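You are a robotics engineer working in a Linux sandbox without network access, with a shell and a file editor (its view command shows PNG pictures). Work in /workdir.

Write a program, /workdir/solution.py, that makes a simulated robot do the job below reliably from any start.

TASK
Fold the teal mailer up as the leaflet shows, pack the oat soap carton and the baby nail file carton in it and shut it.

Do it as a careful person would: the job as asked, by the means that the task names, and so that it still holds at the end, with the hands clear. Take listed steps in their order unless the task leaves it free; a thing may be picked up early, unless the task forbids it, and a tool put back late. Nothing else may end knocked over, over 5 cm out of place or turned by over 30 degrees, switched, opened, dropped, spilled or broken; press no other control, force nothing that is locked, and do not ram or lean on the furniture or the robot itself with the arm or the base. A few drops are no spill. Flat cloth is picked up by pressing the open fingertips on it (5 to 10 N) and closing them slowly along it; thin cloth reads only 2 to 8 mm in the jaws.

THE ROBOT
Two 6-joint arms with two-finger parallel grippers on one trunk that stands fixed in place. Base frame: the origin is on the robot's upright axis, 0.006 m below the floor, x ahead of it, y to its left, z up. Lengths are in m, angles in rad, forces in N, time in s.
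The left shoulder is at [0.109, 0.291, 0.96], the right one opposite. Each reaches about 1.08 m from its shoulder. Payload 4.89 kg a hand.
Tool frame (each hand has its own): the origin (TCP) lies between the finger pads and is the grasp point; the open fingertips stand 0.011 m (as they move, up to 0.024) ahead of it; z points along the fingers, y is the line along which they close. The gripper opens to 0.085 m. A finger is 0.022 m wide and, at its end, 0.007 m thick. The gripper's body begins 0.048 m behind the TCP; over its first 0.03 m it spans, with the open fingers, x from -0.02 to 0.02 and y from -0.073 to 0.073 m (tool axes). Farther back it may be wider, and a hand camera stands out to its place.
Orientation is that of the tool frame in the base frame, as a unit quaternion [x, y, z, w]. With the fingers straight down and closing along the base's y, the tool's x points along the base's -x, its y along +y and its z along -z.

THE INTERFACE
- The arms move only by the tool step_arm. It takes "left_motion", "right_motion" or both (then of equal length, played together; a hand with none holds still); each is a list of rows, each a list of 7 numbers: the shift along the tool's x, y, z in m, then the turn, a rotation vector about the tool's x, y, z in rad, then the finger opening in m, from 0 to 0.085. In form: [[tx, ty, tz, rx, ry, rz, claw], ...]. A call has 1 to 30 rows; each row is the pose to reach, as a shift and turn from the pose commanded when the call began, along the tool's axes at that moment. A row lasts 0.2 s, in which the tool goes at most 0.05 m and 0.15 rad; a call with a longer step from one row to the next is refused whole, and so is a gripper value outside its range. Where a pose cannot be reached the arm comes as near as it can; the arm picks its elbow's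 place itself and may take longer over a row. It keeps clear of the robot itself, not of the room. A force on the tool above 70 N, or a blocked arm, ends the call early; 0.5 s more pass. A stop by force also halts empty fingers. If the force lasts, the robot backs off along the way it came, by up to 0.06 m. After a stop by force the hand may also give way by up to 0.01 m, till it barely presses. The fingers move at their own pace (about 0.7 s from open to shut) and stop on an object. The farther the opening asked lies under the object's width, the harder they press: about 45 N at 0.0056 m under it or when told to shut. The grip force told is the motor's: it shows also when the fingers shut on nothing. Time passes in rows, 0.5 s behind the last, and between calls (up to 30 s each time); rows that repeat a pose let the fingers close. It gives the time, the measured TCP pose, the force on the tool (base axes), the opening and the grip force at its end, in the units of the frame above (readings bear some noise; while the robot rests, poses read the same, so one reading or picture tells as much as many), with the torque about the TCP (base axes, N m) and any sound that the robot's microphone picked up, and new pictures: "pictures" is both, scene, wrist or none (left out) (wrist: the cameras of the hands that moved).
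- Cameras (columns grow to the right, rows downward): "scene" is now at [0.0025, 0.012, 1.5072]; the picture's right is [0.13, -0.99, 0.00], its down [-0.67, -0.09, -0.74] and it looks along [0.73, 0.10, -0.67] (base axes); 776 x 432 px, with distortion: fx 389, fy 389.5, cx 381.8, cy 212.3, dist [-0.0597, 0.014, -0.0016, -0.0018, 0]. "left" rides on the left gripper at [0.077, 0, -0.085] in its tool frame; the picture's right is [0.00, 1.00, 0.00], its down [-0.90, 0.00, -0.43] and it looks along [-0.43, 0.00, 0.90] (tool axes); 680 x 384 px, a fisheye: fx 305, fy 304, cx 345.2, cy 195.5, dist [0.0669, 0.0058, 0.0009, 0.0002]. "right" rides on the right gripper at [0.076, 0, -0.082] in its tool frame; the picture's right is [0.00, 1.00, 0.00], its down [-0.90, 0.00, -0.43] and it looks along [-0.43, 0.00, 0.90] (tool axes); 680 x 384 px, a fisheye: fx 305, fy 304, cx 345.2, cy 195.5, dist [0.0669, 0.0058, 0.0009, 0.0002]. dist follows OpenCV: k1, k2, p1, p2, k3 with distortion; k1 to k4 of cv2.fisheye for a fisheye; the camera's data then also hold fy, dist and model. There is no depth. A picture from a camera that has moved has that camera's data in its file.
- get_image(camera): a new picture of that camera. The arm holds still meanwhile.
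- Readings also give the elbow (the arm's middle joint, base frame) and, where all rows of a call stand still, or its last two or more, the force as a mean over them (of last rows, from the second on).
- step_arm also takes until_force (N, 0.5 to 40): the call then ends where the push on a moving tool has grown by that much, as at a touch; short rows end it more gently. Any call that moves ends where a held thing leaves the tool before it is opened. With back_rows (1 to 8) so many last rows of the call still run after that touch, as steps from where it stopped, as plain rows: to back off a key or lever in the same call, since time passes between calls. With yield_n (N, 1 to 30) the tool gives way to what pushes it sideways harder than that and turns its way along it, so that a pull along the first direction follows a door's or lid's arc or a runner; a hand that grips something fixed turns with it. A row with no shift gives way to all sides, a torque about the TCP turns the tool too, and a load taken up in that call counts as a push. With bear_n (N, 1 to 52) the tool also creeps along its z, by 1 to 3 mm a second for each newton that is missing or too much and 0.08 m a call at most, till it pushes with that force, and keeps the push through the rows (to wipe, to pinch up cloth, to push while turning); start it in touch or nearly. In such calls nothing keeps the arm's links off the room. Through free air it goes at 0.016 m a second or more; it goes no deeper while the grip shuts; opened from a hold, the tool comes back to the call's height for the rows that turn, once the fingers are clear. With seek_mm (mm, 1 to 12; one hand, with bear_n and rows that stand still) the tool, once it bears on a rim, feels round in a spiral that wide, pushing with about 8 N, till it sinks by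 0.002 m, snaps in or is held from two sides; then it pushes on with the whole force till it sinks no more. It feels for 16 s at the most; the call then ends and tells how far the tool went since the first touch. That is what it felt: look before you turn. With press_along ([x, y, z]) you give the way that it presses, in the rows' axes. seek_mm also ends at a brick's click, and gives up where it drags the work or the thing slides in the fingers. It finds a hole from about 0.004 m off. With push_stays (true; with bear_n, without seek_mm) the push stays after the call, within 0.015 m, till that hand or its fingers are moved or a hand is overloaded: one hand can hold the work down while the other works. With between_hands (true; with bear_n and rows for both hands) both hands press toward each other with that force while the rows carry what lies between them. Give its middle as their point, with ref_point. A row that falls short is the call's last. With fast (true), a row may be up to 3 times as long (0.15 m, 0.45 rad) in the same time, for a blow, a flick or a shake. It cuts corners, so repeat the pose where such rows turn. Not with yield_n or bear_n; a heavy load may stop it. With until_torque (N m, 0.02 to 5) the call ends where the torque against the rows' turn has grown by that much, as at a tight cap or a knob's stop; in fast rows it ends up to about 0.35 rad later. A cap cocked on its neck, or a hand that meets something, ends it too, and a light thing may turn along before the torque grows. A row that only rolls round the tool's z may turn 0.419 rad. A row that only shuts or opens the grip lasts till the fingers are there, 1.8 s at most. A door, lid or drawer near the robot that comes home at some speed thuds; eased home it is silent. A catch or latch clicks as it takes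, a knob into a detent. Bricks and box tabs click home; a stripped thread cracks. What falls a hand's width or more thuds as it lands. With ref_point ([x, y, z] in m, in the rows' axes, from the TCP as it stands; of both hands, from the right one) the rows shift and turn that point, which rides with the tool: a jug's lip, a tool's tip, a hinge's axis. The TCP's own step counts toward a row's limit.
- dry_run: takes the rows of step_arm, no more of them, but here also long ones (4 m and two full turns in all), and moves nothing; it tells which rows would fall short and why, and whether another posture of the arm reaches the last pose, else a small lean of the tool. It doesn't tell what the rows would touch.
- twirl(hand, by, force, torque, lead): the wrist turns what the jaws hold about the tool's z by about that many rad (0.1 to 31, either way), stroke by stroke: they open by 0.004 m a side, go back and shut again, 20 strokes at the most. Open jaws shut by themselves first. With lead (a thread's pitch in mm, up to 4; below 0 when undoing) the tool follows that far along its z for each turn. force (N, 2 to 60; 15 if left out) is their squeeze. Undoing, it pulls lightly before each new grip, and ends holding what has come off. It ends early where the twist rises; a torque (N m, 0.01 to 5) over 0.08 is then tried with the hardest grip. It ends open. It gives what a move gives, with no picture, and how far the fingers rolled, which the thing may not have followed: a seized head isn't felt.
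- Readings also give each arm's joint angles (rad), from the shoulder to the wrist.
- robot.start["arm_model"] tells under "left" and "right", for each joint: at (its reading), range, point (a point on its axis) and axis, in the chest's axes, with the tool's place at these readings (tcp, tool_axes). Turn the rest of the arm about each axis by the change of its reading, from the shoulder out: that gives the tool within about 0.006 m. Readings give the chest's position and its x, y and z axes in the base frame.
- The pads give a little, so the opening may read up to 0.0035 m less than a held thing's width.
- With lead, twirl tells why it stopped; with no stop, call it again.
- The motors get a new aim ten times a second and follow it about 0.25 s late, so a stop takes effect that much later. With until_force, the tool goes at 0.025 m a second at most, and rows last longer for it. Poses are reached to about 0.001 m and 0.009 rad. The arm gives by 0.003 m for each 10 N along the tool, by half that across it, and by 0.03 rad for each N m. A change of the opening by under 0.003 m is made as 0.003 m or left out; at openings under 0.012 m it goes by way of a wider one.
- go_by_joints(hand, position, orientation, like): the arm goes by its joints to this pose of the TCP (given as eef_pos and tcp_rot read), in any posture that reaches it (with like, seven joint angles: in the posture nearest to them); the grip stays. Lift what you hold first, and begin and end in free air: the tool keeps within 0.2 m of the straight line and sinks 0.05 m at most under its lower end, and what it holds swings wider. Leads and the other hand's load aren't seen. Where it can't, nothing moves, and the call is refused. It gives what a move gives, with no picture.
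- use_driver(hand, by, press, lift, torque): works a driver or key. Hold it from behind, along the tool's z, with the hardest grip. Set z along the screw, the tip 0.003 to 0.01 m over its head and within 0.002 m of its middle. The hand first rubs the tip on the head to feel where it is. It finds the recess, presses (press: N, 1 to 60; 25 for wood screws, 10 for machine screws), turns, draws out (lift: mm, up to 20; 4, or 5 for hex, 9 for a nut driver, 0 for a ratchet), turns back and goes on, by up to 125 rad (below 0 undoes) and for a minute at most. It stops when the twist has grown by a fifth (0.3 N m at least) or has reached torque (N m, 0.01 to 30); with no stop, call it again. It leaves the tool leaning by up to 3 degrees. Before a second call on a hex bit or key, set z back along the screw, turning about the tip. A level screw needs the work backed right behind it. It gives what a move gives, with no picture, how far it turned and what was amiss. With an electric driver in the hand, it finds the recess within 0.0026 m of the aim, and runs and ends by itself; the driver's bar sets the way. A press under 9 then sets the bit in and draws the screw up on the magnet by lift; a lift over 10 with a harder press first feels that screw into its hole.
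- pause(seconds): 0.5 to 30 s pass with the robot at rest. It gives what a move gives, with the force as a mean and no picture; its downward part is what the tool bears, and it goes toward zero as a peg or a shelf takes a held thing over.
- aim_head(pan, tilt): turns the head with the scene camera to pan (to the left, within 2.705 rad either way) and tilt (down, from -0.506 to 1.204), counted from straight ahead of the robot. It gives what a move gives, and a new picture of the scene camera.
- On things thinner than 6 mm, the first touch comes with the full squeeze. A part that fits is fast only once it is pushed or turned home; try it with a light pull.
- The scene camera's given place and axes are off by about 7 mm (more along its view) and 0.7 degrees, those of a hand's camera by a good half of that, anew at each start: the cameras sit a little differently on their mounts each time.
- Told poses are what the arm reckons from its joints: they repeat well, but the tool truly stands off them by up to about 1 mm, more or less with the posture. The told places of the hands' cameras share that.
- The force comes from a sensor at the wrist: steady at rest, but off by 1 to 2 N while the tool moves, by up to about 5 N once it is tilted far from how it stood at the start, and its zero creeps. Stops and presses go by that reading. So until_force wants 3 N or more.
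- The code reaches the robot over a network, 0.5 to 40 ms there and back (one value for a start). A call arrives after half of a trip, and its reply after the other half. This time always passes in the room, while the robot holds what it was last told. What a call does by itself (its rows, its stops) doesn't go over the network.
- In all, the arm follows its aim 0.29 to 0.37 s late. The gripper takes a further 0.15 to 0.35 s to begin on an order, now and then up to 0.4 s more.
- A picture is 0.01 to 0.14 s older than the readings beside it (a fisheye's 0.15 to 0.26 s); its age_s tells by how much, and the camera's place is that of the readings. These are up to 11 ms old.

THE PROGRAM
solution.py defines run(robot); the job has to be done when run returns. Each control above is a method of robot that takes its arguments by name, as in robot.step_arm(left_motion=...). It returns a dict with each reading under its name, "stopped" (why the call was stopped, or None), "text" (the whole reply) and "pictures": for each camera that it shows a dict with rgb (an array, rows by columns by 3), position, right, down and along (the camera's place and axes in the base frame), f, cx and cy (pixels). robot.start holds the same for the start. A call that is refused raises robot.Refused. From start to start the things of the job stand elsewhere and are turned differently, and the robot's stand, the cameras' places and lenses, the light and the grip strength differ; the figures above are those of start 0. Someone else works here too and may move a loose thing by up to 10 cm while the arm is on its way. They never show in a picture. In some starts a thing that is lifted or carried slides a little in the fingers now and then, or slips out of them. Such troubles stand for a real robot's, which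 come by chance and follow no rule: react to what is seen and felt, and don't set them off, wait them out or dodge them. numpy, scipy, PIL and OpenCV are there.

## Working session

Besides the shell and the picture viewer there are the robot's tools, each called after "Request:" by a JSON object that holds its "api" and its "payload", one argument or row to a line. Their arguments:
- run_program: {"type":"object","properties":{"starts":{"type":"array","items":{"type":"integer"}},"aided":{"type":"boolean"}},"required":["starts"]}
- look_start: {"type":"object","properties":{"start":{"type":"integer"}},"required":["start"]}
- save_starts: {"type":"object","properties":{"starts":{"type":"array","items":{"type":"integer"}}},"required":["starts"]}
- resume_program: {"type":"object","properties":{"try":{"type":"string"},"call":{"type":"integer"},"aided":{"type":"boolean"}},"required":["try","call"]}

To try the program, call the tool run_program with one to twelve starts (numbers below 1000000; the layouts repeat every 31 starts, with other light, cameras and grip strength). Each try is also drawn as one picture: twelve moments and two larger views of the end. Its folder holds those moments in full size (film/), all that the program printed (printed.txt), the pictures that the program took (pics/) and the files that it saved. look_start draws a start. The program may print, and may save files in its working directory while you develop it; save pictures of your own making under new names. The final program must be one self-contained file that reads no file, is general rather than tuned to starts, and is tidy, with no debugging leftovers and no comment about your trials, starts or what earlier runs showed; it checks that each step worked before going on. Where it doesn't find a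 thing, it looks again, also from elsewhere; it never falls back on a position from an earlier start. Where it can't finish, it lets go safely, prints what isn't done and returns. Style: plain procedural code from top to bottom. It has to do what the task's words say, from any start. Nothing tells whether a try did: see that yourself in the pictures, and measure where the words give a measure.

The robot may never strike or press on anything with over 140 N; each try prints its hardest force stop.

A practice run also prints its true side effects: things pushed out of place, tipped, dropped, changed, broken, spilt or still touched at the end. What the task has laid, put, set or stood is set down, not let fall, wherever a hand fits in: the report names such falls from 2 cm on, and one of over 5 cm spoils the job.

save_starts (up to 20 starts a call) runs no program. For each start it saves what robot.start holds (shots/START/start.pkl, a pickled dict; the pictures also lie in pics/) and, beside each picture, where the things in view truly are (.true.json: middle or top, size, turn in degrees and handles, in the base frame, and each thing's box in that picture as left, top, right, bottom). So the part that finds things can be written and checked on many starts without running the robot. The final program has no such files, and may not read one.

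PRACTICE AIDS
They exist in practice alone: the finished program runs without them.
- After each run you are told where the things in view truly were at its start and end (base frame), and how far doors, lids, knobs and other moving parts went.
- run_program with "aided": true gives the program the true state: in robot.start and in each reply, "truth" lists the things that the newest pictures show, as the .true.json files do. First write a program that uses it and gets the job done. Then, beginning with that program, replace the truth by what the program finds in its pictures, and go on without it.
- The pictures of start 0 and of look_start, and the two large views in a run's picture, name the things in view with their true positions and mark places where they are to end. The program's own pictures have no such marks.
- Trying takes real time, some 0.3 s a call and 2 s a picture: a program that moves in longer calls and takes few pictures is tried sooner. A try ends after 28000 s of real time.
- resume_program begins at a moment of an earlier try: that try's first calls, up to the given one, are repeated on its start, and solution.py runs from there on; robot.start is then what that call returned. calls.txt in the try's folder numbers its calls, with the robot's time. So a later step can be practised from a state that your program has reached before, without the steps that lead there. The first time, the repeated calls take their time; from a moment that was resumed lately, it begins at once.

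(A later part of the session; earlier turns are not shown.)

```bash
cd /workdir && cat src/10_model.py src/40_motion.py src/50_place.py
```

```text
"""Folds the teal mailer, packs the two cartons in it and shuts it.

Lengths are in mm and angles in degrees. The mailer's frame has its origin on the table under the
middle of the mailer's floor, X to the right, Y toward the lid and Z up. A side is -1 (left) or 1 (right).
"""
import re
from itertools import product
from types import SimpleNamespace

import cv2
import numpy as np
from scipy import ndimage
from scipy.spatial.transform import Rotation

LEFT, RIGHT = 'left', 'right'
HAND = {-1: LEFT, 1: RIGHT}
SIDE = {LEFT: -1, RIGHT: 1}
CAMERAS = ('scene', LEFT, RIGHT)
UP = np.array([0., 0., 1.])
CARD = 3.0  # The card's thickness.
ROLL_AT = 13.0  # The Y at which the fingers roll a side wall.
HINGES = ['front', 'back', 'lid', 'tuck'] + [f'{hand} {part}' for hand in (LEFT, RIGHT) for part in (
    'front ear', 'back ear', 'outer', 'top', 'inner', 'wing')]
SOAP, FILES = 'oat soap carton', 'baby nail file carton'
USUAL_SIZE = {SOAP: dict(wide=50, long=75, high=21), FILES: dict(wide=45.5, long=85, high=18)}

# The link to the robot, its newest readings and the poses that its hands were last sent to.
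arm = SimpleNamespace(robot=None, model=None, now={}, aim={}, heard='')
# All that the cameras measure: the mailer's place, size and hinge angles, and how the cameras sit.
known = {}


class Trouble(Exception):
    """A step of the job did not work."""


def sind(a):
    return np.sin(np.radians(a))


def cosd(a):
    return np.cos(np.radians(a))


def unit(v):
    v = np.asarray(v, float)
    return v / np.linalg.norm(v, axis=-1, keepdims=True)


def turn(axis, angle):
    return Rotation.from_rotvec(np.eye(3)['xyz'.index(axis)] * np.radians(angle))


def to_room(points, state=known):
    return turn('z', state['yaw']).apply(points) + [state['x'], state['y'], state['z']]


def to_mailer(points, state=known):
    return turn('z', -state['yaw']).apply(np.subtract(points, [state['x'], state['y'], state['z']]))


# ---------------------------------------------------------------- the mailer's shape

def pattern(state):
    """The flat blank as {panel: (parent, point on the hinge, hinge axis, convex outline)}.

    'wide' and 'deep' are half the floor's width and depth, 'high' is the height of the walls."""
    w, d, h = state['wide'], state['deep'], state['high']
    lid, tuck, top, inner = d + h, 3 * d + h - 3.1, w + h, w + h + 6.8

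    def across_x(half):
        return half + [(-x, y) for x, y in half[::-1]]

    def across_y(half):
        return half + [(x, -y) for x, y in half[::-1]]

    ear = [(w - 3.3 + x, d + y) for x, y in ((0, 3), (48, 3), (52, 7.5), (52, h - 18), (28, h - 4.5), (0, h - 3))]
    wing = [(w - 11.6 + x, lid + y * d / 56.5) for x, y in (
        (0, 1.5), (20.3, 8.5), (36.3, 21.5), (48.3, 37.5), (54.8, 53.5), (54.8, 83.5), (0, 103))]
    flap = [(w - x, tuck + y) for x, y in ((17.3, 0), (21.3, h - 16.4), (25, h - 10), (31, h - 7.4))]
    panels = {
        'floor': (None, (0, 0), (1, 0), across_x([(w, -d), (w, d)])),
        'front': ('floor', (0, -d), (-1, 0), across_x([(w - 3, -d), (w - 3, .5 - lid)])),
        'back': ('floor', (0, d), (1, 0), across_x([(w - 3, d), (w - 3, lid)])),
        'lid': ('back', (0, lid), (1, 0), across_x([(w - 11, lid), (w - 11, tuck)])),
        'tuck': ('lid', (0, tuck), (1, 0), across_x(flap))}
    for s, hand in HAND.items():
        for part, parent, x, outline in (
                ('front ear', 'front', w - 3.3, [(x, -y) for x, y in ear]),
                ('back ear', 'back', w - 3.3, ear),
                ('outer', 'floor', w, across_y([(w, d + 1), (top, d + 1)])),
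                ('top', f'{hand} outer', top, across_y([(top, d - 3), (inner, d - 3)])),
                ('inner', f'{hand} top', inner, across_y([(inner, d - 3.3), (inner + h - 1.6, d - 6)])),
                ('wing', 'lid', w - 11.6, wing)):
            panels[f'{hand} {part}'] = (parent, (s * x, 0), (0, -s), [(s * x, y) for x, y in outline])
    return panels


def folded(state):
    """The panels as they stand in the room: a list of (axes, origin, anticlockwise outline)."""
    frames = {None: (turn('z', state['yaw']).as_matrix(), to_room(UP * CARD / 2, state))}
    panels = []
    for name, (parent, point, axis, outline) in pattern(state).items():
        axes, origin = frames[parent]
        turned = axes @ cv2.Rodrigues(np.radians(state.get(name, 0)) * np.array([*axis, 0.]))[0]
        frames[name] = turned, origin + (axes - turned) @ [*point, 0]
        outline = np.array(outline, float)
        panels.append((*frames[name], outline if cv2.contourArea(np.float32(outline), True) > 0 else outline[::-1]))
    return panels


def cast(panels, eye, ways):
    """For each ray: the panel whose teal face it meets first (-1 for a cut edge or none), and how far off."""
    face, nearest = np.full(len(ways), -1), np.full(len(ways), np.inf)
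    for index, (axes, origin, outline) in enumerate(panels):
        sides = np.roll(outline, -1, 0) - outline
        normals = np.r_[[UP, -UP], np.c_[sides[:, 1], -sides[:, 0], 0 * sides[:, 0]]]
        room = np.r_[CARD / 2, CARD / 2, (normals[2:, :2] * outline).sum(1)] - normals @ axes.T @ (eye - origin)
        rate = normals @ axes.T @ ways.T + 1e-12
        depth = room[:, None] / rate
        entry = np.where(rate < 0, depth, -np.inf)
        enters, leaves = entry.max(0), np.where(rate > 0, depth, np.inf).min(0)
        hit = (enters > 0) & (enters < leaves) & (enters < nearest)
        nearest[hit] = enters[hit]
        face[hit] = np.where(entry[:, hit].argmax(0) < 2, index, -1)
    return face, nearest


# ---------------------------------------------------------------- moving the hands

def pointing(z, x):
    """The tool's orientation with its fingers along z and its camera toward x."""
    z = unit(z)
    x = unit(x - z * np.dot(x, z))
    return Rotation.from_matrix(np.c_[x, np.cross(z, x), z])


DOWN = pointing(-UP, [0, -1, 0])


def finger_end(gap):
    """How far the finger ends stand ahead of the TCP."""
    return 24 - .935 * (57.2 - np.sqrt(57.2 ** 2 - (gap / 2 - 5.1) ** 2))


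def measured(hand):
    return (1000 * np.array(arm.now[f'{hand}_eef_pos']), Rotation.from_quat(arm.now[f'{hand}_tcp_rot']),
            float(np.clip(1000 * arm.now[f'{hand}_finger_gap'], 0, 85)))


def shoulder(hand):
    return 1000 * (np.array(arm.now['chest position']) + arm.model[hand]['point'][0])


def wrist_points(hand, tcp, tool):
    """Where the three joints of the wrist are for this pose of the tool, from the hand inward."""
    along = tool.apply(UP)
    outer = tcp - 242 * along
    x, y, _ = outer - shoulder(hand)
    heading = np.arctan2(y, x) - SIDE[hand] * np.arcsin(min(1, 127 / np.hypot(x, y)))
    across = np.array([-np.sin(heading), np.cos(heading), 0])
    middle = outer - 100 * unit(np.cross(along, across))
    return outer, middle, middle - SIDE[hand] * 127 * across


def spare_reach(hand, target):
    """How much farther the arm could stretch at this pose."""
    return 817 - np.linalg.norm(wrist_points(hand, *target[:2])[2] - shoulder(hand))


def pose(point, tool, gap=0, at=(0, 0, 0), state=known):
    """The target that puts a spot on the hand (at, from between the finger ends) on a point of the mailer's frame."""
    tool = turn('z', state['yaw']) * tool
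    return to_room(point, state) - tool.apply(at + UP * finger_end(gap)), tool, gap


def lean_for_reach(hand, point, tool, axis):
    """The least lean, outward (axis y) or to the front (axis x), with which the hand gets to a point."""
    leans = [turn(axis, angle * (SIDE[hand] if axis == 'y' else 1)) for angle in range(0, 25, 4)]
    return next((lean for lean in leans if spare_reach(hand, pose(point, lean * tool)) > 10), leans[-1])


def shifted(hand, by, gap=None):
    tcp, tool, old_gap = arm.aim[hand]
    return tcp + turn('z', known['yaw']).apply(by), tool, old_gap if gap is None else gap


def where(hand, at=(0, 0, 0)):
    tcp, tool, gap = measured(hand)
    return to_mailer(tcp + tool.apply(at + UP * finger_end(gap)))


def force(hand):
    return turn('z', -known['yaw']).apply(arm.now.get(f'{hand}_mean force', arm.now[f'{hand}_force']))


def between(a, b, share):
    """A target on the way from a to b; the finger ends go straight."""
    tool = a[1] * Rotation.from_rotvec((a[1].inv() * b[1]).as_rotvec() * share)
    start, end = (target[0] + target[1].apply(24 * UP) for target in (a, b))
    return start + (end - start) * share - tool.apply(24 * UP), tool, b[2]


def rows_through(stops, step):
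    """Cuts the way through the stops, each {hand: target}, into rows of at most step."""
    rows, last = [], arm.aim
    for stop in stops:
        count = max(max(np.linalg.norm(target[0] - last[hand][0]) / step, (last[hand][1].inv() * target[1]).magnitude() / .14)
                    for hand, target in stop.items())
        rows += [{hand: between(last[hand], target, share) for hand, target in stop.items()}
                 for share in np.linspace(0, 1, int(count) + 2)[1:]]
        last = stop
    return rows


def move_hands(paths, step=42, wait=0, carrying=False, **options):
    """Takes the hands through their lists of targets, then rests for wait rows. Gives why it stopped, or None."""
    stops = [{hand: path[min(i, len(path) - 1)] for hand, path in paths.items()}
             for i in range(max(map(len, paths.values())) + wait)]
    left_over = []
    while left_over.count(len(stops)) < 5:
        left_over.append(len(stops))
        stops = rows_through(stops, step)
        motions = {f'{hand}_motion': [] for hand in paths}
        for row in stops[:30]:
            for hand, (tcp, tool, gap) in row.items():
                back = arm.aim[hand][1].inv()
                motions[f'{hand}_motion'].append(
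                    np.r_[back.apply(tcp - arm.aim[hand][0]) / 1000, (back * tool).as_rotvec(), gap / 1000].tolist())
        arm.now = arm.robot.step_arm(**motions, **options)
        text, stopped = arm.now['text'], arm.now['stopped']
        arm.heard += ' '.join(re.findall('heard:.*', text))
        row = re.search(r'stopped in row (\d+)', text) or re.search(r'out of reach[^(]*?(\d+) \(', text)
        done = min(int(row[1]) if row else 30, len(stops))
        for hand, target in stops[done - 1].items():
            strayed = stopped or 'bear_n' in options or f'{hand} hand out of reach' in text
            arm.aim[hand] = (*measured(hand)[:2], target[2]) if strayed else target
        # Card that merely springs off a finger is told as a held thing leaving it.
        if stopped and (carrying or 'left the tool' not in text):
            return text
        stops = stops[max(0, done - 2) if stopped else done:]
        if not stops:
            return None
    return arm.now['text']


def move(hand, *targets, **options):
    stopped = move_hands({hand: targets}, **options)
    if stopped and 'until_force' not in options and not options.get('carrying'):
        raise Trouble(f'the {hand} hand was stopped on its way')
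    return stopped


def travel(paths):
    """Moves through free air, lets the hands come to rest and takes up any drift of their aim."""
    for _ in range(2):
        if move_hands(paths, wait=2):
            raise Trouble('a hand was stopped on its way')
        astray = [hand for hand in paths if np.linalg.norm(measured(hand)[0] - paths[hand][-1][0]) > 2.5]
        for hand in paths:
            arm.aim[hand] = (*between(arm.aim[hand], measured(hand), 1 if hand in astray else .4)[:2], arm.aim[hand][2])
        paths = {hand: paths[hand][-1:] for hand in astray}
        if not paths:
            return


def touch_down(hand, target):
    if not move(hand, target, step=5, until_force=4):
        raise Trouble('the fingers felt nothing under them')


def bear_down(hand, push=46):
    arm.aim[hand] = (*measured(hand)[:2], 0)
    down = arm.aim[hand][1].inv().apply(-UP).tolist()
    move(hand, arm.aim[hand], wait=7, bear_n=push, push_stays=True, press_along=down)
    if force(hand)[2] < push / 2:
        raise Trouble(f'the {hand} hand does not bear on the mailer')


def hold_down(hand, spot, tool, heights=(110, 18)):
    """Presses the mailer on the table and keeps pressing. The fingers are shut, as open ones would fold under the push."""
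    travel({hand: [pose(spot + z * UP, tool) for z in heights]})
    touch_down(hand, pose(spot - 8 * UP, tool))
    bear_down(hand)


def rest_pose(hand, aside=200):
    """Beside the mailer, with all of it in the hand camera's view."""
    return pose([SIDE[hand] * aside, -.4 * aside, 180], turn('z', SIDE[hand] * 15) * turn('y', SIDE[hand] * 30) * DOWN, 84)


def lift_off(hand):
    """A hand that has pressed on something aims deeper than it stands; a short lift puts that right."""
    travel({hand: [shifted(hand, UP * (45 - min(25, where(hand)[2])))]})


def withdraw(*hands):
    """Lifts the hands straight off their work and takes them to their rest poses."""
    for hand in hands:
        if where(hand)[2] < 100:
            lift_off(hand)
    travel({hand: [shifted(hand, UP * max(0, 120 - where(hand)[2])), rest_pose(hand)] for hand in hands})


def take_views(*cameras):
    return [make_view(camera, arm.robot.get_image(camera=camera)['pictures'][camera]) for camera in cameras]


def track(cameras, *hinges, guesses=({},)):
    """Measures anew where the mailer lies and how its hinges stand, starting from the best of the guesses.

    The named hinges may have moved far. Gives the views."""
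    views = take_views(*cameras)
    loose = {hinge: 6 for hinge in HINGES if known[hinge] and hinge not in known['locked']}
    for step, halvings, slack in ((4, 2, .1), (16, 4, .16)):
        if step > 4:
            views += take_views(*[camera for camera in CAMERAS if camera not in cameras])
            guesses = [dict(x=known['x'] + x, y=known['y'] + y, yaw=known['yaw'] + yaw)
                       for x in range(-105, 106, 35) for y in range(-105, 106, 35) for yaw in (-25, 0, 25)]
        known.update(max(guesses, key=lambda guess: score(views, **guess)))
        search(views, dict(dict.fromkeys(hinges, 12), x=step, y=step, yaw=step / 2), halvings)
        refine(views, dict(loose, **dict.fromkeys(hinges, 15), x=10, y=10, yaw=5))
        if covers(views, slack):
            return views
    raise Trouble('the mailer does not look as it should')


# ---------------------------------------------------------------- laying the blank ready

def begin(robot):
    arm.robot, arm.now, arm.model = robot, robot.start, robot.start['arm_model']
    arm.aim = {hand: measured(hand) for hand in (LEFT, RIGHT)}
    known.clear()
    known.update(dict.fromkeys(HINGES, 0.), wide=93.3, deep=56.5, high=63., locked=[], packed=[])


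def survey():
    """With the arms out of the way, finds the blank, the table's near edge and the tray."""
    height = max(arm.robot.start[f'{hand}_eef_pos'][2] for hand in (LEFT, RIGHT)) * 1000
    travel({hand: [(np.array([450, -s * 560, height]), turn('z', -90) * DOWN, 84)] for s, hand in HAND.items()})
    pan, tilt = arm.now['head pan, tilt']
    for more_pan, more_tilt in ((0, 0), (-.3, .1), (.3, .1), (-.7, 0), (.7, 0), (0, -.2)):
        if more_pan or more_tilt:
            arm.robot.aim_head(pan=pan + more_pan, tilt=min(1.2, tilt + more_tilt))
        view, = take_views('scene')
        if find_blank(view):
            known['edge'] = find_table_edge(view)
            known['tray'] = find_tray(view, known['edge']) if known['edge'] else None
            if known['tray'] is not None:
                return view
    raise Trouble('the flat mailer, the table edge and the tray were not all found')


def tray_clearance(outline, state):
    return -max(cv2.pointPolygonTest(known['tray'], point[:2].tolist(), True) for point in to_room(outline, state))


def from_edge(point):
    """How far in from the table's near edge a point of the room lies."""
    return (point[:2] - known['edge'][0]) @ known['edge'][1]


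def along_edge(sideways, inward, skew=0):
    """A place for the mailer: so far to the left of where it is, so far in from the table's edge, and square to it."""
    way, here = known['edge'][1], np.array([known['x'], known['y']])
    x, y = here + way * (inward - from_edge(here)) + sideways * np.array([-way[1], way[0]])
    return dict(x=x, y=y, z=known['z'], yaw=np.degrees(np.arctan2(way[1], way[0])) - 90 + skew)


def best_place(outline, work, inwards):
    """The nearest place, clear of the tray, where the hands reach these (hand, point, tool) of the work to come."""
    places = []
    for sideways in range(-220, 201, 10):
        for inward in inwards:
            for skew in (-8, -4, 0, 4, 8):
                place = along_edge(sideways, inward, skew)
                spare = min(spare_reach(hand, pose(point, tool, state=place)) for hand, point, tool in work)
                places.append((min(spare, 90) - abs(sideways) / 10 - abs(skew) + inward / 5, place))
    for _, place in sorted(places, key=lambda entry: -entry[0]):
        if tray_clearance(outline, place) > 15:
            return place
    raise Trouble('there is no room for the mailer beside the tray')


def places_between(*stops):
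    places = []
    for a, b in zip(stops, stops[1:]):
        count = int(max(np.hypot(b['x'] - a['x'], b['y'] - a['y']) / 12, abs(b['yaw'] - a['yaw']) / 4))
        places += [{key: a[key] + (b[key] - a[key]) * share for key in ('x', 'y', 'z', 'yaw')}
                   for share in np.linspace(0, 1, count + 2)[1:]]
    return places


def measure_blank(scene, views):
    """Fits the blank's place and size, and how the cameras sit, to all these views. Tells whether they agree."""
    search(views[:2], dict(x=8, y=8, z=8, yaw=2))
    spreads = dict(x=30, y=30, z=30, yaw=5)
    for camera in (LEFT, RIGHT, 'scene'):
        spreads.update(zip(mount_keys(camera), (8, 8, 20, .8, .8, .8) if camera == 'scene' else (4, 4, 6, .5, .5, .5)))
    refine(views + [scene], spreads, (20, 14, 9, 5))
    if refine(views + [scene], dict(spreads, **dict.fromkeys(('wide', 'deep', 'high'), len(views) / 4)), (5, 3, 3)) < .7:
        return False
    known['edge'] = find_table_edge(scene) or known['edge']
    tray = find_tray(scene, known['edge'])
    known['tray'] = known['tray'] if tray is None else tray
    return covers([scene])


def in_corner(stance, clear, z, place=known, gap=44):
    """A pad, so far clear of the card, in the inside corner between a side wall and an ear at this end."""
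    s, end, heading, lean = stance
    point = [s * (known['wide'] + 50 + 11 * sind(heading) + clear), end * (known['deep'] + 2 + 11 * cosd(heading) + clear), z]
    return pose(point, turn('z', s * end * heading) * turn('y', s * lean) * DOWN, gap, (0, -s * gap / 2, 0), place)


def over_corner(stance):
    return in_corner((*stance[:3], stance[3] + 14), 12, 125, gap=84)


def corner_cost(stance):
    s, _, heading, lean = stance
    spare = min(spare_reach(HAND[s], target) for target in (in_corner(stance, 12, 0), over_corner(stance)))
    tcp, tool, gap = in_corner(stance, 12, 0)
    inward = from_edge(tcp + tool.apply([0, -s * gap / 2, finger_end(gap)]))
    return 10 * max(0, 15 - spare) + 3 * max(0, 25 - inward) + lean + heading / 6


def slide_blank(scene):
    """Cages the blank between two fingers, set in opposite inside corners of it, and slides it to its best place."""
    w, d, h = known['wide'], known['deep'], known['high']
    outline = [[*point, 0] for panel in pattern(known).values() for point in panel[3]]
    outline += [[w + 2 * h + 30, y, 0] for y in (-25, 0, 25)]
    work = [(LEFT, [-w, 2 * d + h + 10, 30], turn('y', -8) * DOWN), (LEFT, [-45, 18, 100], DOWN), (RIGHT, [w, 0, 100], DOWN)]
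    cages = [{hand: min(((s, s * end, heading, lean) for heading in (0, 45, 90) for lean in range(8, 45, 4)), key=corner_cost)
              for s, hand in HAND.items()} for end in (-1, 1)]
    cage = min(cages, key=lambda cage: sum(map(corner_cost, cage.values()))).items()
    travel({hand: [over_corner(stance)] for hand, stance in cage})
    if not measure_blank(scene, take_views(LEFT, RIGHT)):
        return None
    goal = best_place(outline, work, [d + 38])
    ways = [places_between(known, goal)]
    for sideways in (0, 40, 80, 120):
        stop = along_edge(sideways, d + 45)
        ways.append(places_between(known, dict(stop, yaw=known['yaw']), dict(stop, yaw=goal['yaw']), goal))
    way = max(ways, key=lambda way: min(12, *(tray_clearance(outline, place) for place in way[len(way) // 8:])))
    travel({hand: [in_corner(stance, 12, 20)] for hand, stance in cage})
    table = {}
    for hand, stance in cage:
        touch_down(hand, in_corner(stance, 12, -20))
        table[hand] = where(hand, (0, -SIDE[hand] * 22, 0))[2] - .9
    travel({hand: [in_corner(stance, 0, table[hand], place) for place in [known, *way, goal, goal]]
            + [in_corner(stance, 8, z, goal) for z in (table[hand] + 3, 120)] for hand, stance in cage})
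    return goal


def lay_blank_ready():
    """Brings the blank to where both arms reach it, with its front wall standing out over the table's edge."""
    scene = survey()
    for _ in range(4):
        goal = slide_blank(scene)
        scene = survey()
        if not goal or np.hypot(goal['x'] - known['x'], goal['y'] - known['y']) > 25:
            continue
        views = []
        for (x, y, z), heading, lean in (
                ((130, -20, 190), 0, 8), ((170, 30, 160), 90, 12), ((170, -40, 110), 45, 15), ((200, -80, 180), 15, 30)):
            travel({hand: [pose([s * x, y, z], turn('y', s * lean) * turn('z', s * heading) * DOWN, 84)]
                    for s, hand in HAND.items()})
            views += take_views(LEFT, RIGHT)
        if (measure_blank(scene, views) and abs(goal['yaw'] - known['yaw']) < 5
                and abs(from_edge(to_room([0, 0, 0])) - known['deep'] - 38) < 9):
            return
    raise Trouble('the blank did not slide to where it can be folded')
```

```bash
cd /workdir && cat src/70_pack.py src/80_lid.py src/90_run.py
```

```text
# ---------------------------------------------------------------- packing the cartons

def foot_of(carton):
    return to_mailer([carton[key] for key in 'xyz'])


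def laid_at(carton, point):
    """The same carton with its foot on a point of the mailer's frame and its length along Y."""
    return dict(carton, yaw=known['yaw'], **dict(zip('xyz', to_room(point))))


def berth(name, carton, s):
    """The carton's place on this side of the floor: a finger's thickness from the other one, well behind the tuck flap."""
    return np.array([s * (57 + carton['wide'] / 2 - USUAL_SIZE[name]['wide']),
                     min(12, known['deep'] - 4 - carton['long'] / 2), CARD])


def on_carton(carton, lean, gap, back=0):
    """The fingers either side of the carton, or so far short of it; near a side wall they lean away from that."""
    x, y, _ = foot_of(carton)
    roll = -np.sign(x) * np.clip(1.1 * (abs(x) + carton['wide'] / 2 - 48), 0, 25) * (abs(x) < 85 and abs(y) < 55)
    point = [0, 8 * sind(lean), carton.get('grasp height', 3) + 11 * sind(lean) + carton['wide'] / 2 * sind(abs(roll))]
    return *pose(point, turn('y', roll) * turn('x', lean) * DOWN, carton['wide'], (0, 0, back), carton)[:2], gap


def lies_packed(carton):
    """Whether the carton is inside, clear of where the lid's wings and tuck flap go."""
    x, y, _ = to_mailer(np.c_[carton_corners(carton), [0] * 4]).T
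    return abs(x).max() < known['wide'] - 15 and 6 - known['deep'] < y.min() and y.max() < known['deep']


def toward_shoulder(hand, point):
    """The heading with which a hand at this point has its camera toward its shoulder."""
    x, y, _ = to_mailer(shoulder(hand)) - point
    return np.degrees(np.arctan2(x, -y))


def look_inside(hand):
    tool = lean_for_reach(hand, [0, 20, 125], DOWN, 'y') * DOWN
    travel({hand: [shifted(hand, UP * max(0, 110 - where(hand)[2])), pose([0, 20, 10], tool, 84, (0, 0, 115))]})
    return take_views(hand)[0]


def look_for(name):
    """Looks for a carton on the tray, between the tray and the mailer, in the mailer, and last from the head."""
    tray = to_mailer([*known['tray'].mean(0), known['z']])
    for point, back in ((tray, 170), (np.array([210, 40, 0]), 170), (tray + [50, 50, 0], 260)):
        tool = turn('z', toward_shoulder(RIGHT, point)) * turn('x', 25) * DOWN
        travel({RIGHT: [pose(point, tool, 84, (0, 0, back))]})
        carton = find_carton(*take_views(RIGHT), name)
        if carton and foot_of(carton)[0] > known['wide']:
            return carton
    withdraw(RIGHT)
    carton = find_carton(look_inside(LEFT), name)
    withdraw(LEFT)
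    travel({RIGHT: [rest_pose(RIGHT, 430)]})
    carton = carton or find_carton(*take_views('scene'), name)
    if not carton:
        raise Trouble(f'the {name} was not found')
    return carton


def lid_clearance(hand, target):
    rims = np.concatenate([np.linspace(a, b, 5) @ axes.T[:2] + origin for axes, origin, outline in folded(known)
                           for a, b in zip(outline, np.roll(outline, 1, 0))])
    balls = arm_balls(hand, target)[:34]
    return (np.linalg.norm(rims[rims[:, 2] > known['z'] + 75, None] - balls[:, :3], axis=2) - balls[:, 3]).min()


def both_ways(carton):
    """The carton as seen from either of its ends, as far as a wrist can turn that way."""
    headings = (carton['yaw'] - known['yaw'] + np.array([0, 180])) % 360 - 180
    return [dict(carton, yaw=known['yaw'] + heading) for heading in headings if abs(heading) < 125]


def awkwardness(hand, targets):
    """Grows as the arm comes near the lid at these targets; infinite if it would meet the lid or fall short."""
    if min(spare_reach(hand, target) for target in targets) < 8:
        return np.inf
    tight = max(0, -min(lid_clearance(hand, target) for target in targets))
    return 2 * tight if tight < 20 else np.inf


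def choose_grasp(carton, goal):
    """The hand, the carton turned to its better end, and the lean with which to carry it to the goal; or None."""
    def cost(grasp):
        hand, turned, lean = grasp
        if spare_reach(hand, on_carton(laid_at(turned, goal + 75 * UP), lean, 70)) < 8:
            return np.inf
        targets = [on_carton(dict(turned, z=turned['z'] + up), lean, 70) for up in (0, 35)]
        return lean + abs(turned['yaw'] - known['yaw']) / 6 + 15 * (hand == LEFT) + awkwardness(hand, targets)

    best = min(product((RIGHT, LEFT), both_ways(carton), range(0, 37, 6)), key=cost)
    return best if cost(best) < np.inf else None


def draw_nearer(name, carton):
    """Slides a carton that is too far off to be grasped along the tray, with shut fingers that lean over its far side."""
    def stroke(turned, lean, roll):
        return [pose([np.sign(roll) * (drawn - carton['wide'] / 2 - 14), 8 * sind(lean), carton['high'] + z],
                     turn('y', roll) * turn('x', lean) * DOWN, state=turned)
                for drawn, z in ((50, 70), (-8, 12), (-11, -10), (min(105, 3.5 * abs(roll)), -5))]

    def cost(stance):
        return stance[1] / 4 + abs(stance[2]) + awkwardness(RIGHT, stroke(*stance))

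    best = min(product(both_ways(carton), (0, 10, 20), range(-46, 47, 4)), key=cost)
    if cost(best) == np.inf:
        raise Trouble(f'the {name} is out of reach')
    travel({RIGHT: stroke(*best)[:2]})
    move(RIGHT, *stroke(*best)[2:], until_force=6)
    travel({RIGHT: [shifted(RIGHT, 50 * UP)]})
    known['tray drawn'] = True


def push_tray_back():
    """The light tray comes part of the way with a carton that is drawn along it; spread fingers push it back."""
    for _ in range(2):
        travel({RIGHT: [rest_pose(RIGHT, 430)]})
        tray = find_tray(*take_views('scene'), known['edge'])
        if tray is None or not 18 < np.linalg.norm((tray - known['tray']).mean(0)) < 220:
            return
        here, home = (to_mailer([*corners.mean(0), known['z'] + 4]) for corners in (tray, known['tray']))
        way = unit(home - here)
        rim = min(r for r in range(140) if cv2.pointPolygonTest(tray, to_room(here - r * way)[:2].tolist(), False) < 0)
        start, tool = here - (rim + 30) * way, pointing(-UP, -way)
        travel({RIGHT: [pose(start + z * UP, tool, 50) for z in (90, 25)]})
        move(RIGHT, pose(start, tool, 50), pose(home - (rim + 8) * way, tool, 50), until_force=6)
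        travel({RIGHT: [shifted(RIGHT, 12 * UP - 8 * way), shifted(RIGHT, 90 * UP - 20 * way)]})


def reach_round(hand, name, carton, lean):
    """Brings the open fingers down either side of the carton, looking on the way. Gives the carton as last seen."""
    for back, tolerance in ((130, 60), (55, 12)):
        travel({hand: [on_carton(carton, lean, carton['wide'] + 22, back)]})
        view, = take_views(hand)
        seen = (back > 100 and find_carton(view, name)) or see_again(view, name, carton, dict(x=4, y=4, yaw=6, wide=4))
        if not seen or np.linalg.norm(foot_of(seen) - foot_of(carton)) > tolerance:
            return None
        carton = {**carton, **seen, 'yaw': carton['yaw'] + (seen['yaw'] - carton['yaw'] + 90) % 180 - 90}
    if move(hand, on_carton(carton, lean, carton['wide'] + 22), until_force=5, wait=2):
        return None
    slide = slid_by(hand, name, carton)
    return carton if slide is not None and np.hypot(*slide[:2]) < 8 else None


def grip_lightly(hand, carton, lean):
    """Jaws sent well under a carton's width crush it, so each stroke ends just a hair tighter. Gives the opening."""
    gap = carton['wide'] + 3.5
    while gap > carton['wide'] - 3:
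        move(hand, *[on_carton(carton, lean, gap + 7)] * 2, on_carton(carton, lean, gap), wait=3)
        squeeze = arm.now[f'{hand}_finger_force']
        if squeeze > 1.8:
            return gap
        gap -= .15 if squeeze > .5 else .35
    return None


def slid_by(hand, name, carton):
    """How far the held carton is from where it should be, or None if it has left the fingers."""
    seen = see_again(*take_views(hand), name, carton, dict(x=4, y=4, z=4))
    return foot_of(seen) - foot_of(carton) if seen and seen['z'] > carton['z'] - carton['high'] else None


def carry_in(hand, name, carton, lean, gap, s):
    """Carries the carton low over the table, lifts it over the wall and sets it down. Tells whether it got there."""
    goal, over = berth(name, carton, s), known['high'] + 12
    stops = [dict(carton, z=carton['z'] + 33), laid_at(carton, [200, 0, 36])] if abs(foot_of(carton)[0]) > 85 else []
    if stops:
        if move(hand, *[on_carton(stop, lean, gap) for stop in stops], step=25, wait=2, carrying=True):
            return False
        track([HAND[-SIDE[hand]], 'scene'])
        slide = slid_by(hand, name, stops[-1])
        if slide is None and arm.now[f'{hand}_finger_force'] < .7:
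            return False
        y = 0 if slide is None else -np.clip(slide[1], -12, 12)
        goal[1] += y
        stops = [laid_at(carton, point) for point in ([145, 0, over], [goal[0], y, over], [goal[0], y, over - 20])]
        if move(hand, *[on_carton(stop, lean, gap) for stop in stops], step=25, carrying=True):
            return False
    # A finger that lands on the other carton ends the way down early; the hand then moves aside and goes on.
    for aside in (0, 3, 6):
        path = [on_carton(laid_at(carton, goal + [s * aside, 0, z]), min(lean, 30), gap) for z in (3, -1.5)]
        if aside:
            move(hand, (np.r_[path[0][0][:2], measured(hand)[0][2] + 3], *path[0][1:]), carrying=True)
        move(hand, *path, until_force=4, carrying=True)
        if measured(hand)[0][2] < path[0][0][2] + 4:
            break
    if where(hand)[2] < 30:
        return True
    stops = [laid_at(carton, point) for point in ([*goal[:2], over], [180, 0, over], [180, 0, 0])]
    move(hand, *[on_carton(stop, lean, gap) for stop in stops], step=15, carrying=True)
    return False


def pass_lid(hand):
    """On its way to and from the tray the left hand goes round the front of the open lid."""
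    if hand == LEFT:
        travel({RIGHT: [rest_pose(RIGHT, 430)]})
        move(LEFT, shifted(LEFT, UP * max(0, 60 - where(LEFT)[2])), pose([185, -25, 140], turn('y', -15) * DOWN, 84))


def pack_carton(name, s):
    for attempt in range(8):
        # A carton that has been drawn or dropped may lie against the tray's rim, so the fingers then stay above that.
        carton = {**look_for(name), 'grasp height': 10 if attempt % 4 else 3}
        if lies_packed(carton):
            return
        grasp = choose_grasp(carton, berth(name, carton, s))
        if not grasp:
            draw_nearer(name, carton)
            continue
        hand, carton, lean = grasp
        pass_lid(hand)
        carton = reach_round(hand, name, carton, lean)
        gap = carton and grip_lightly(hand, carton, lean)
        arrived = gap and carry_in(hand, name, carton, lean, gap, s)
        if carton:
            tcp, tool, gap = shifted(hand, 0 * UP, carton['wide'] + 9)
            travel({hand: [(tcp, tool, gap)] * 3 + [(tcp + tool.apply(-30 * UP), tool, gap)]})
        if where(hand)[0] > known['wide']:
            pass_lid(hand)
        carton = arrived and find_carton(look_inside(hand), name)
        withdraw(hand)
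        if carton and lies_packed(carton):
            return
    raise Trouble(f'the {name} could not be packed')


def pack_cartons():
    """Packs the carton that is easier to reach first, on the side of the floor that is farther from the tray."""
    far = {name: np.linalg.norm(foot_of(look_for(name)) - to_mailer(shoulder(RIGHT))) for name in (SOAP, FILES)}
    for name, s in zip(sorted(far, key=far.get), (-1, 1)):
        known['packed'].append(s)
        pack_carton(name, s)
    if known.get('tray drawn'):
        push_tray_back()
    withdraw(LEFT, RIGHT)


# ---------------------------------------------------------------- shutting the lid

def lid_opening():
    return 180 - known['back'] - known['lid']


def on_lid(opening, point):
    """A point of the lid's own frame (y from its hinge along it, z to its inner side), with the lid so far open."""
    return [0, known['deep'] + 1, known['high'] + 1.5] + turn('x', 180 - opening).apply(point)


def on_wing(s, opening, wing, gap=0, back=0):
    """The pads on both faces of a wing; the fingers come slantwise over its outer corner."""
    bent, out = turn('y', -s * wing), np.array([s * sind(38), cosd(38), 0])
    point = [s * (known['wide'] - 11.6), 0, 0] + bent.apply([s * 30, 62, 0] + back * out)
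    return pose(on_lid(opening, point), turn('x', 180 - opening) * bent * pointing(-out, [s, 0, 0]), gap)


def pinch_wing(s):
    hand, wing = HAND[s], f'{HAND[s]} wing'

    def astride(gap, back=0):
        return on_wing(s, lid_opening(), max(known[wing], 12), gap, back)

    for _ in range(3):
        travel({hand: [astride(64, 70)]})
        track([hand, 'scene'])
        move(hand, astride(64, 60), *[astride(gap) for gap in (64, 44, 26, 12, 0)], step=20, wait=3)
        if 1 < measured(hand)[2] < 6:
            known[wing] = max(known[wing], 12)
            return
        travel({hand: [astride(64), astride(64), astride(64, 70), rest_pose(hand)]})
        track(CAMERAS, 'lid', wing, guesses=[{wing: angle} for angle in range(1, 92, 15)])
    raise Trouble(f'the {wing} could not be pinched')


def let_wing_go(s):
    """Opens just a little, and outward, so that the inner finger passes the tuck flap on its way back."""
    tcp, tool, gap = shifted(HAND[s], [3 * s, 0, 0], 14)
    back, aside = tcp - tool.apply(44 * UP), turn('z', known['yaw']).apply([40 * s, 0, 0])
    travel({HAND[s]: [(point, tool, gap) for point in (tcp, tcp, tcp, back, back + aside)]})


def swing_lid(opening, wings):
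    """Swings the lid by the held wings, {side: angle}, and bends them to these angles on the way."""
    paths = {HAND[s]: [on_wing(s, *angles) for angles in np.linspace(
        (lid_opening(), known[f'{HAND[s]} wing']), (opening, wing), 14)] for s, wing in wings.items()}
    if move_hands(paths, step=15, wait=2):
        raise Trouble('the lid could not be swung')
    known.update({f'{HAND[s]} wing': wing for s, wing in wings.items()}, lid=180 - opening - known['back'])


def fold_tuck_flap():
    """Bends the tuck flap just past square, and no farther, for it is its spring that keeps the lid shut."""
    tool, opening = turn('y', -15) * DOWN, lid_opening()

    def against(a, clear=0):
        point = [50, 2 * known['deep'] - 3.1, 0] + turn('x', a).apply([0, 42, -1.5 - clear])
        return pose(on_lid(opening, point), tool, 0, (11 * np.clip(3 * cosd(a + 90 - opening), -1, 1), 7, 0))

    travel({LEFT: [pose([-130, 60, 265], tool), pose([45, 92, 250], tool), against(0, 21)]})
    move(LEFT, *[against(a) for a in np.linspace(0, 100, 12)], wait=18)
    travel({LEFT: [against(a) for a in np.linspace(100, 40, 5)] + [against(40, 30), pose([-170, 30, 245], tool, 64)]})
    known['tuck'] = 54
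    track([LEFT, 'scene'], 'tuck')


def on_right_wall():
    """The spot on top of the right wall, and the tool's orientation, for holding the mailer down clear of its lid."""
    return np.array([known['wide'] + 6, 0, known['high'] + 1]), turn('y', 10) * pointing(-UP, [1, 0, 0])


def fold_lid_flaps():
    """Folds the tuck flap and both wings, and lowers the lid by its wings until they are inside the side walls."""
    track(CAMERAS, 'lid', 'left wing')
    pinch_wing(-1)
    swing_lid(90, {-1: known['left wing']})
    pinch_wing(1)
    if known['tuck'] < 35:
        let_wing_go(-1)
        fold_until('tuck', 35, fold_tuck_flap)
        pinch_wing(-1)
    wings = {-1: 94, 1: 94}
    swing_lid(100, wings)
    swing_lid(80, wings)
    # The hands take the mailer along: away till the left wrist has room to leave its wing, and into the right arm's reach.
    known.update(zip('xyz', to_room([0, max(0, 630 - np.hypot(*to_mailer(shoulder(LEFT))[:2])), 0])))
    known.update(zip('xyz', to_room([1.3 * max(0, 20 - spare_reach(RIGHT, pose(*on_right_wall()))), 0, 0])))
    swing_lid(54, wings)


def on_top(opening, lean, gap, back=0):
    """The left hand with its rear finger on the lid and its other finger out beyond the lid's front edge."""
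    tool = turn('x', lean) * turn('y', -20) * pointing(-UP, [-1, 0, 0])
    return pose(on_lid(opening, [0, 2 * known['deep'] - 35.1, -1.5]), tool, gap, (11, gap / 2, back))


def in_fork(opening, tuck, back=0):
    """The lid's front edge in the fork of the left fingers, which hold the tuck flap at this angle."""
    _, y, z = turn('x', 180 - opening).apply([0, 32, 1.5] + turn('x', tuck).apply([0, 36, -1.5]))
    return on_top(opening, np.degrees(np.arctan2(-z, -y)), np.hypot(y, z), back)


def take_lid_in_fork():
    """The finger on the nearly level tuck flap keeps the lid from springing up when its second wing is let go."""
    let_wing_go(-1)
    travel({LEFT: [rest_pose(LEFT)]})
    track([LEFT, 'scene'], 'tuck')
    known['tuck'] = max(72, known['tuck'])
    travel({LEFT: [in_fork(lid_opening(), known['tuck'], back) for back in (65, 30)]})
    move(LEFT, in_fork(lid_opening(), known['tuck']), step=8)
    let_wing_go(1)


def pin_mailer():
    """The light mailer would slide from under the lid's spring, so the right hand presses on its right wall."""
    ridge, tool = on_right_wall()
    travel({RIGHT: [pose(ridge + [60, 0, 50], tool)]})
    track([RIGHT, 'scene'], 'lid')
    hold_down(RIGHT, ridge, tool, (10,))


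def steer_tuck_flap_in():
    """Lowers the lid in the fork and bends the flap in behind the front wall. Tells whether it went freely."""
    for opening, tuck in ((52, 80), (49, 92), (44, 106), (37, 120), (29, 121), (22, 117)):
        move(LEFT, in_fork(min(opening, lid_opening()), tuck), step=5, wait=1)
        if force(LEFT)[2] > 20 or where(RIGHT)[2] < known['high'] - 8:
            return False
    move(LEFT, *[on_top(*stage) for stage in ((22, 30, 44), (21, 20, 50), (19, 10, 56), (15, 0, 60))], step=8)
    return True


def lid_is_shut():
    """Looks from low beside the lid, where a gap or a flap left outside would show."""
    withdraw(LEFT)
    withdraw(RIGHT)
    travel({LEFT: [pose([-200, 20, 50], turn('y', -55) * DOWN, 84)]})
    guesses = [{'lid': 180 - known['back'] - opening, 'tuck': tuck, 'left wing': wings, 'right wing': wings}
               for opening, wings in zip(range(0, 91, 10), [90] * 7 + [75, 55, 55]) for tuck in (90, 65, 40)]
    views = track(CAMERAS, 'lid', guesses=guesses)
    travel({LEFT: [rest_pose(LEFT)]})
    return lid_opening() < 5 and max(score(views, tuck=tuck) for tuck in range(-15, 61, 15)) < 1.05 * score(views)


def shut_lid():
    for attempt in range(4):
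        flap_is_in = lid_opening() <= 20
        if flap_is_in:
            travel({LEFT: [on_top(30, 0, 60, back) for back in (40, 0)]})
        elif lid_opening() < 45:
            break
        else:
            if attempt:
                fold_lid_flaps()
            take_lid_in_fork()
        pin_mailer()
        if flap_is_in or steer_tuck_flap_in():
            move(LEFT, *[on_top(opening, -1, 60) for opening in (10, 4, 0, -6 - 3 * attempt)], step=3, wait=15, until_force=25)
        if lid_is_shut():
            return
    raise Trouble('the lid is not shut with its flaps inside')


# ---------------------------------------------------------------- the job

def let_go():
    """Opens each hand a little and backs it off along its fingers."""
    for hand in (LEFT, RIGHT):
        tcp, tool, gap = arm.aim[hand]
        gap = min(84, gap + 15)
        try:
            move_hands({hand: [(tcp, tool, gap)] * 3 + [(tcp + 30 * UP - tool.apply(70 * UP), tool, gap)]}, step=15)
        except arm.robot.Refused as refusal:
            print(f'The {hand} hand could not be backed off: {refusal}')


def run(robot):
    begin(robot)
    steps = [(lay_blank_ready, 'laying the blank ready'),
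             (fold_walls_and_ears, 'folding the front and back wall with their ears'),
             (fold_sides, 'rolling and locking the side walls'),
             (pack_cartons, 'packing both cartons'),
             (fold_lid_flaps, "folding the lid's flaps"),
             (shut_lid, 'shutting the lid')]
    for index, (step, _) in enumerate(steps):
        try:
            step()
        except (Trouble, robot.Refused) as trouble:
            let_go()
            print(f'Stopped: {trouble}. Not done: {", ".join(words for _, words in steps[index:])}.')
            return
    print('The mailer is folded, packed and shut.')
```

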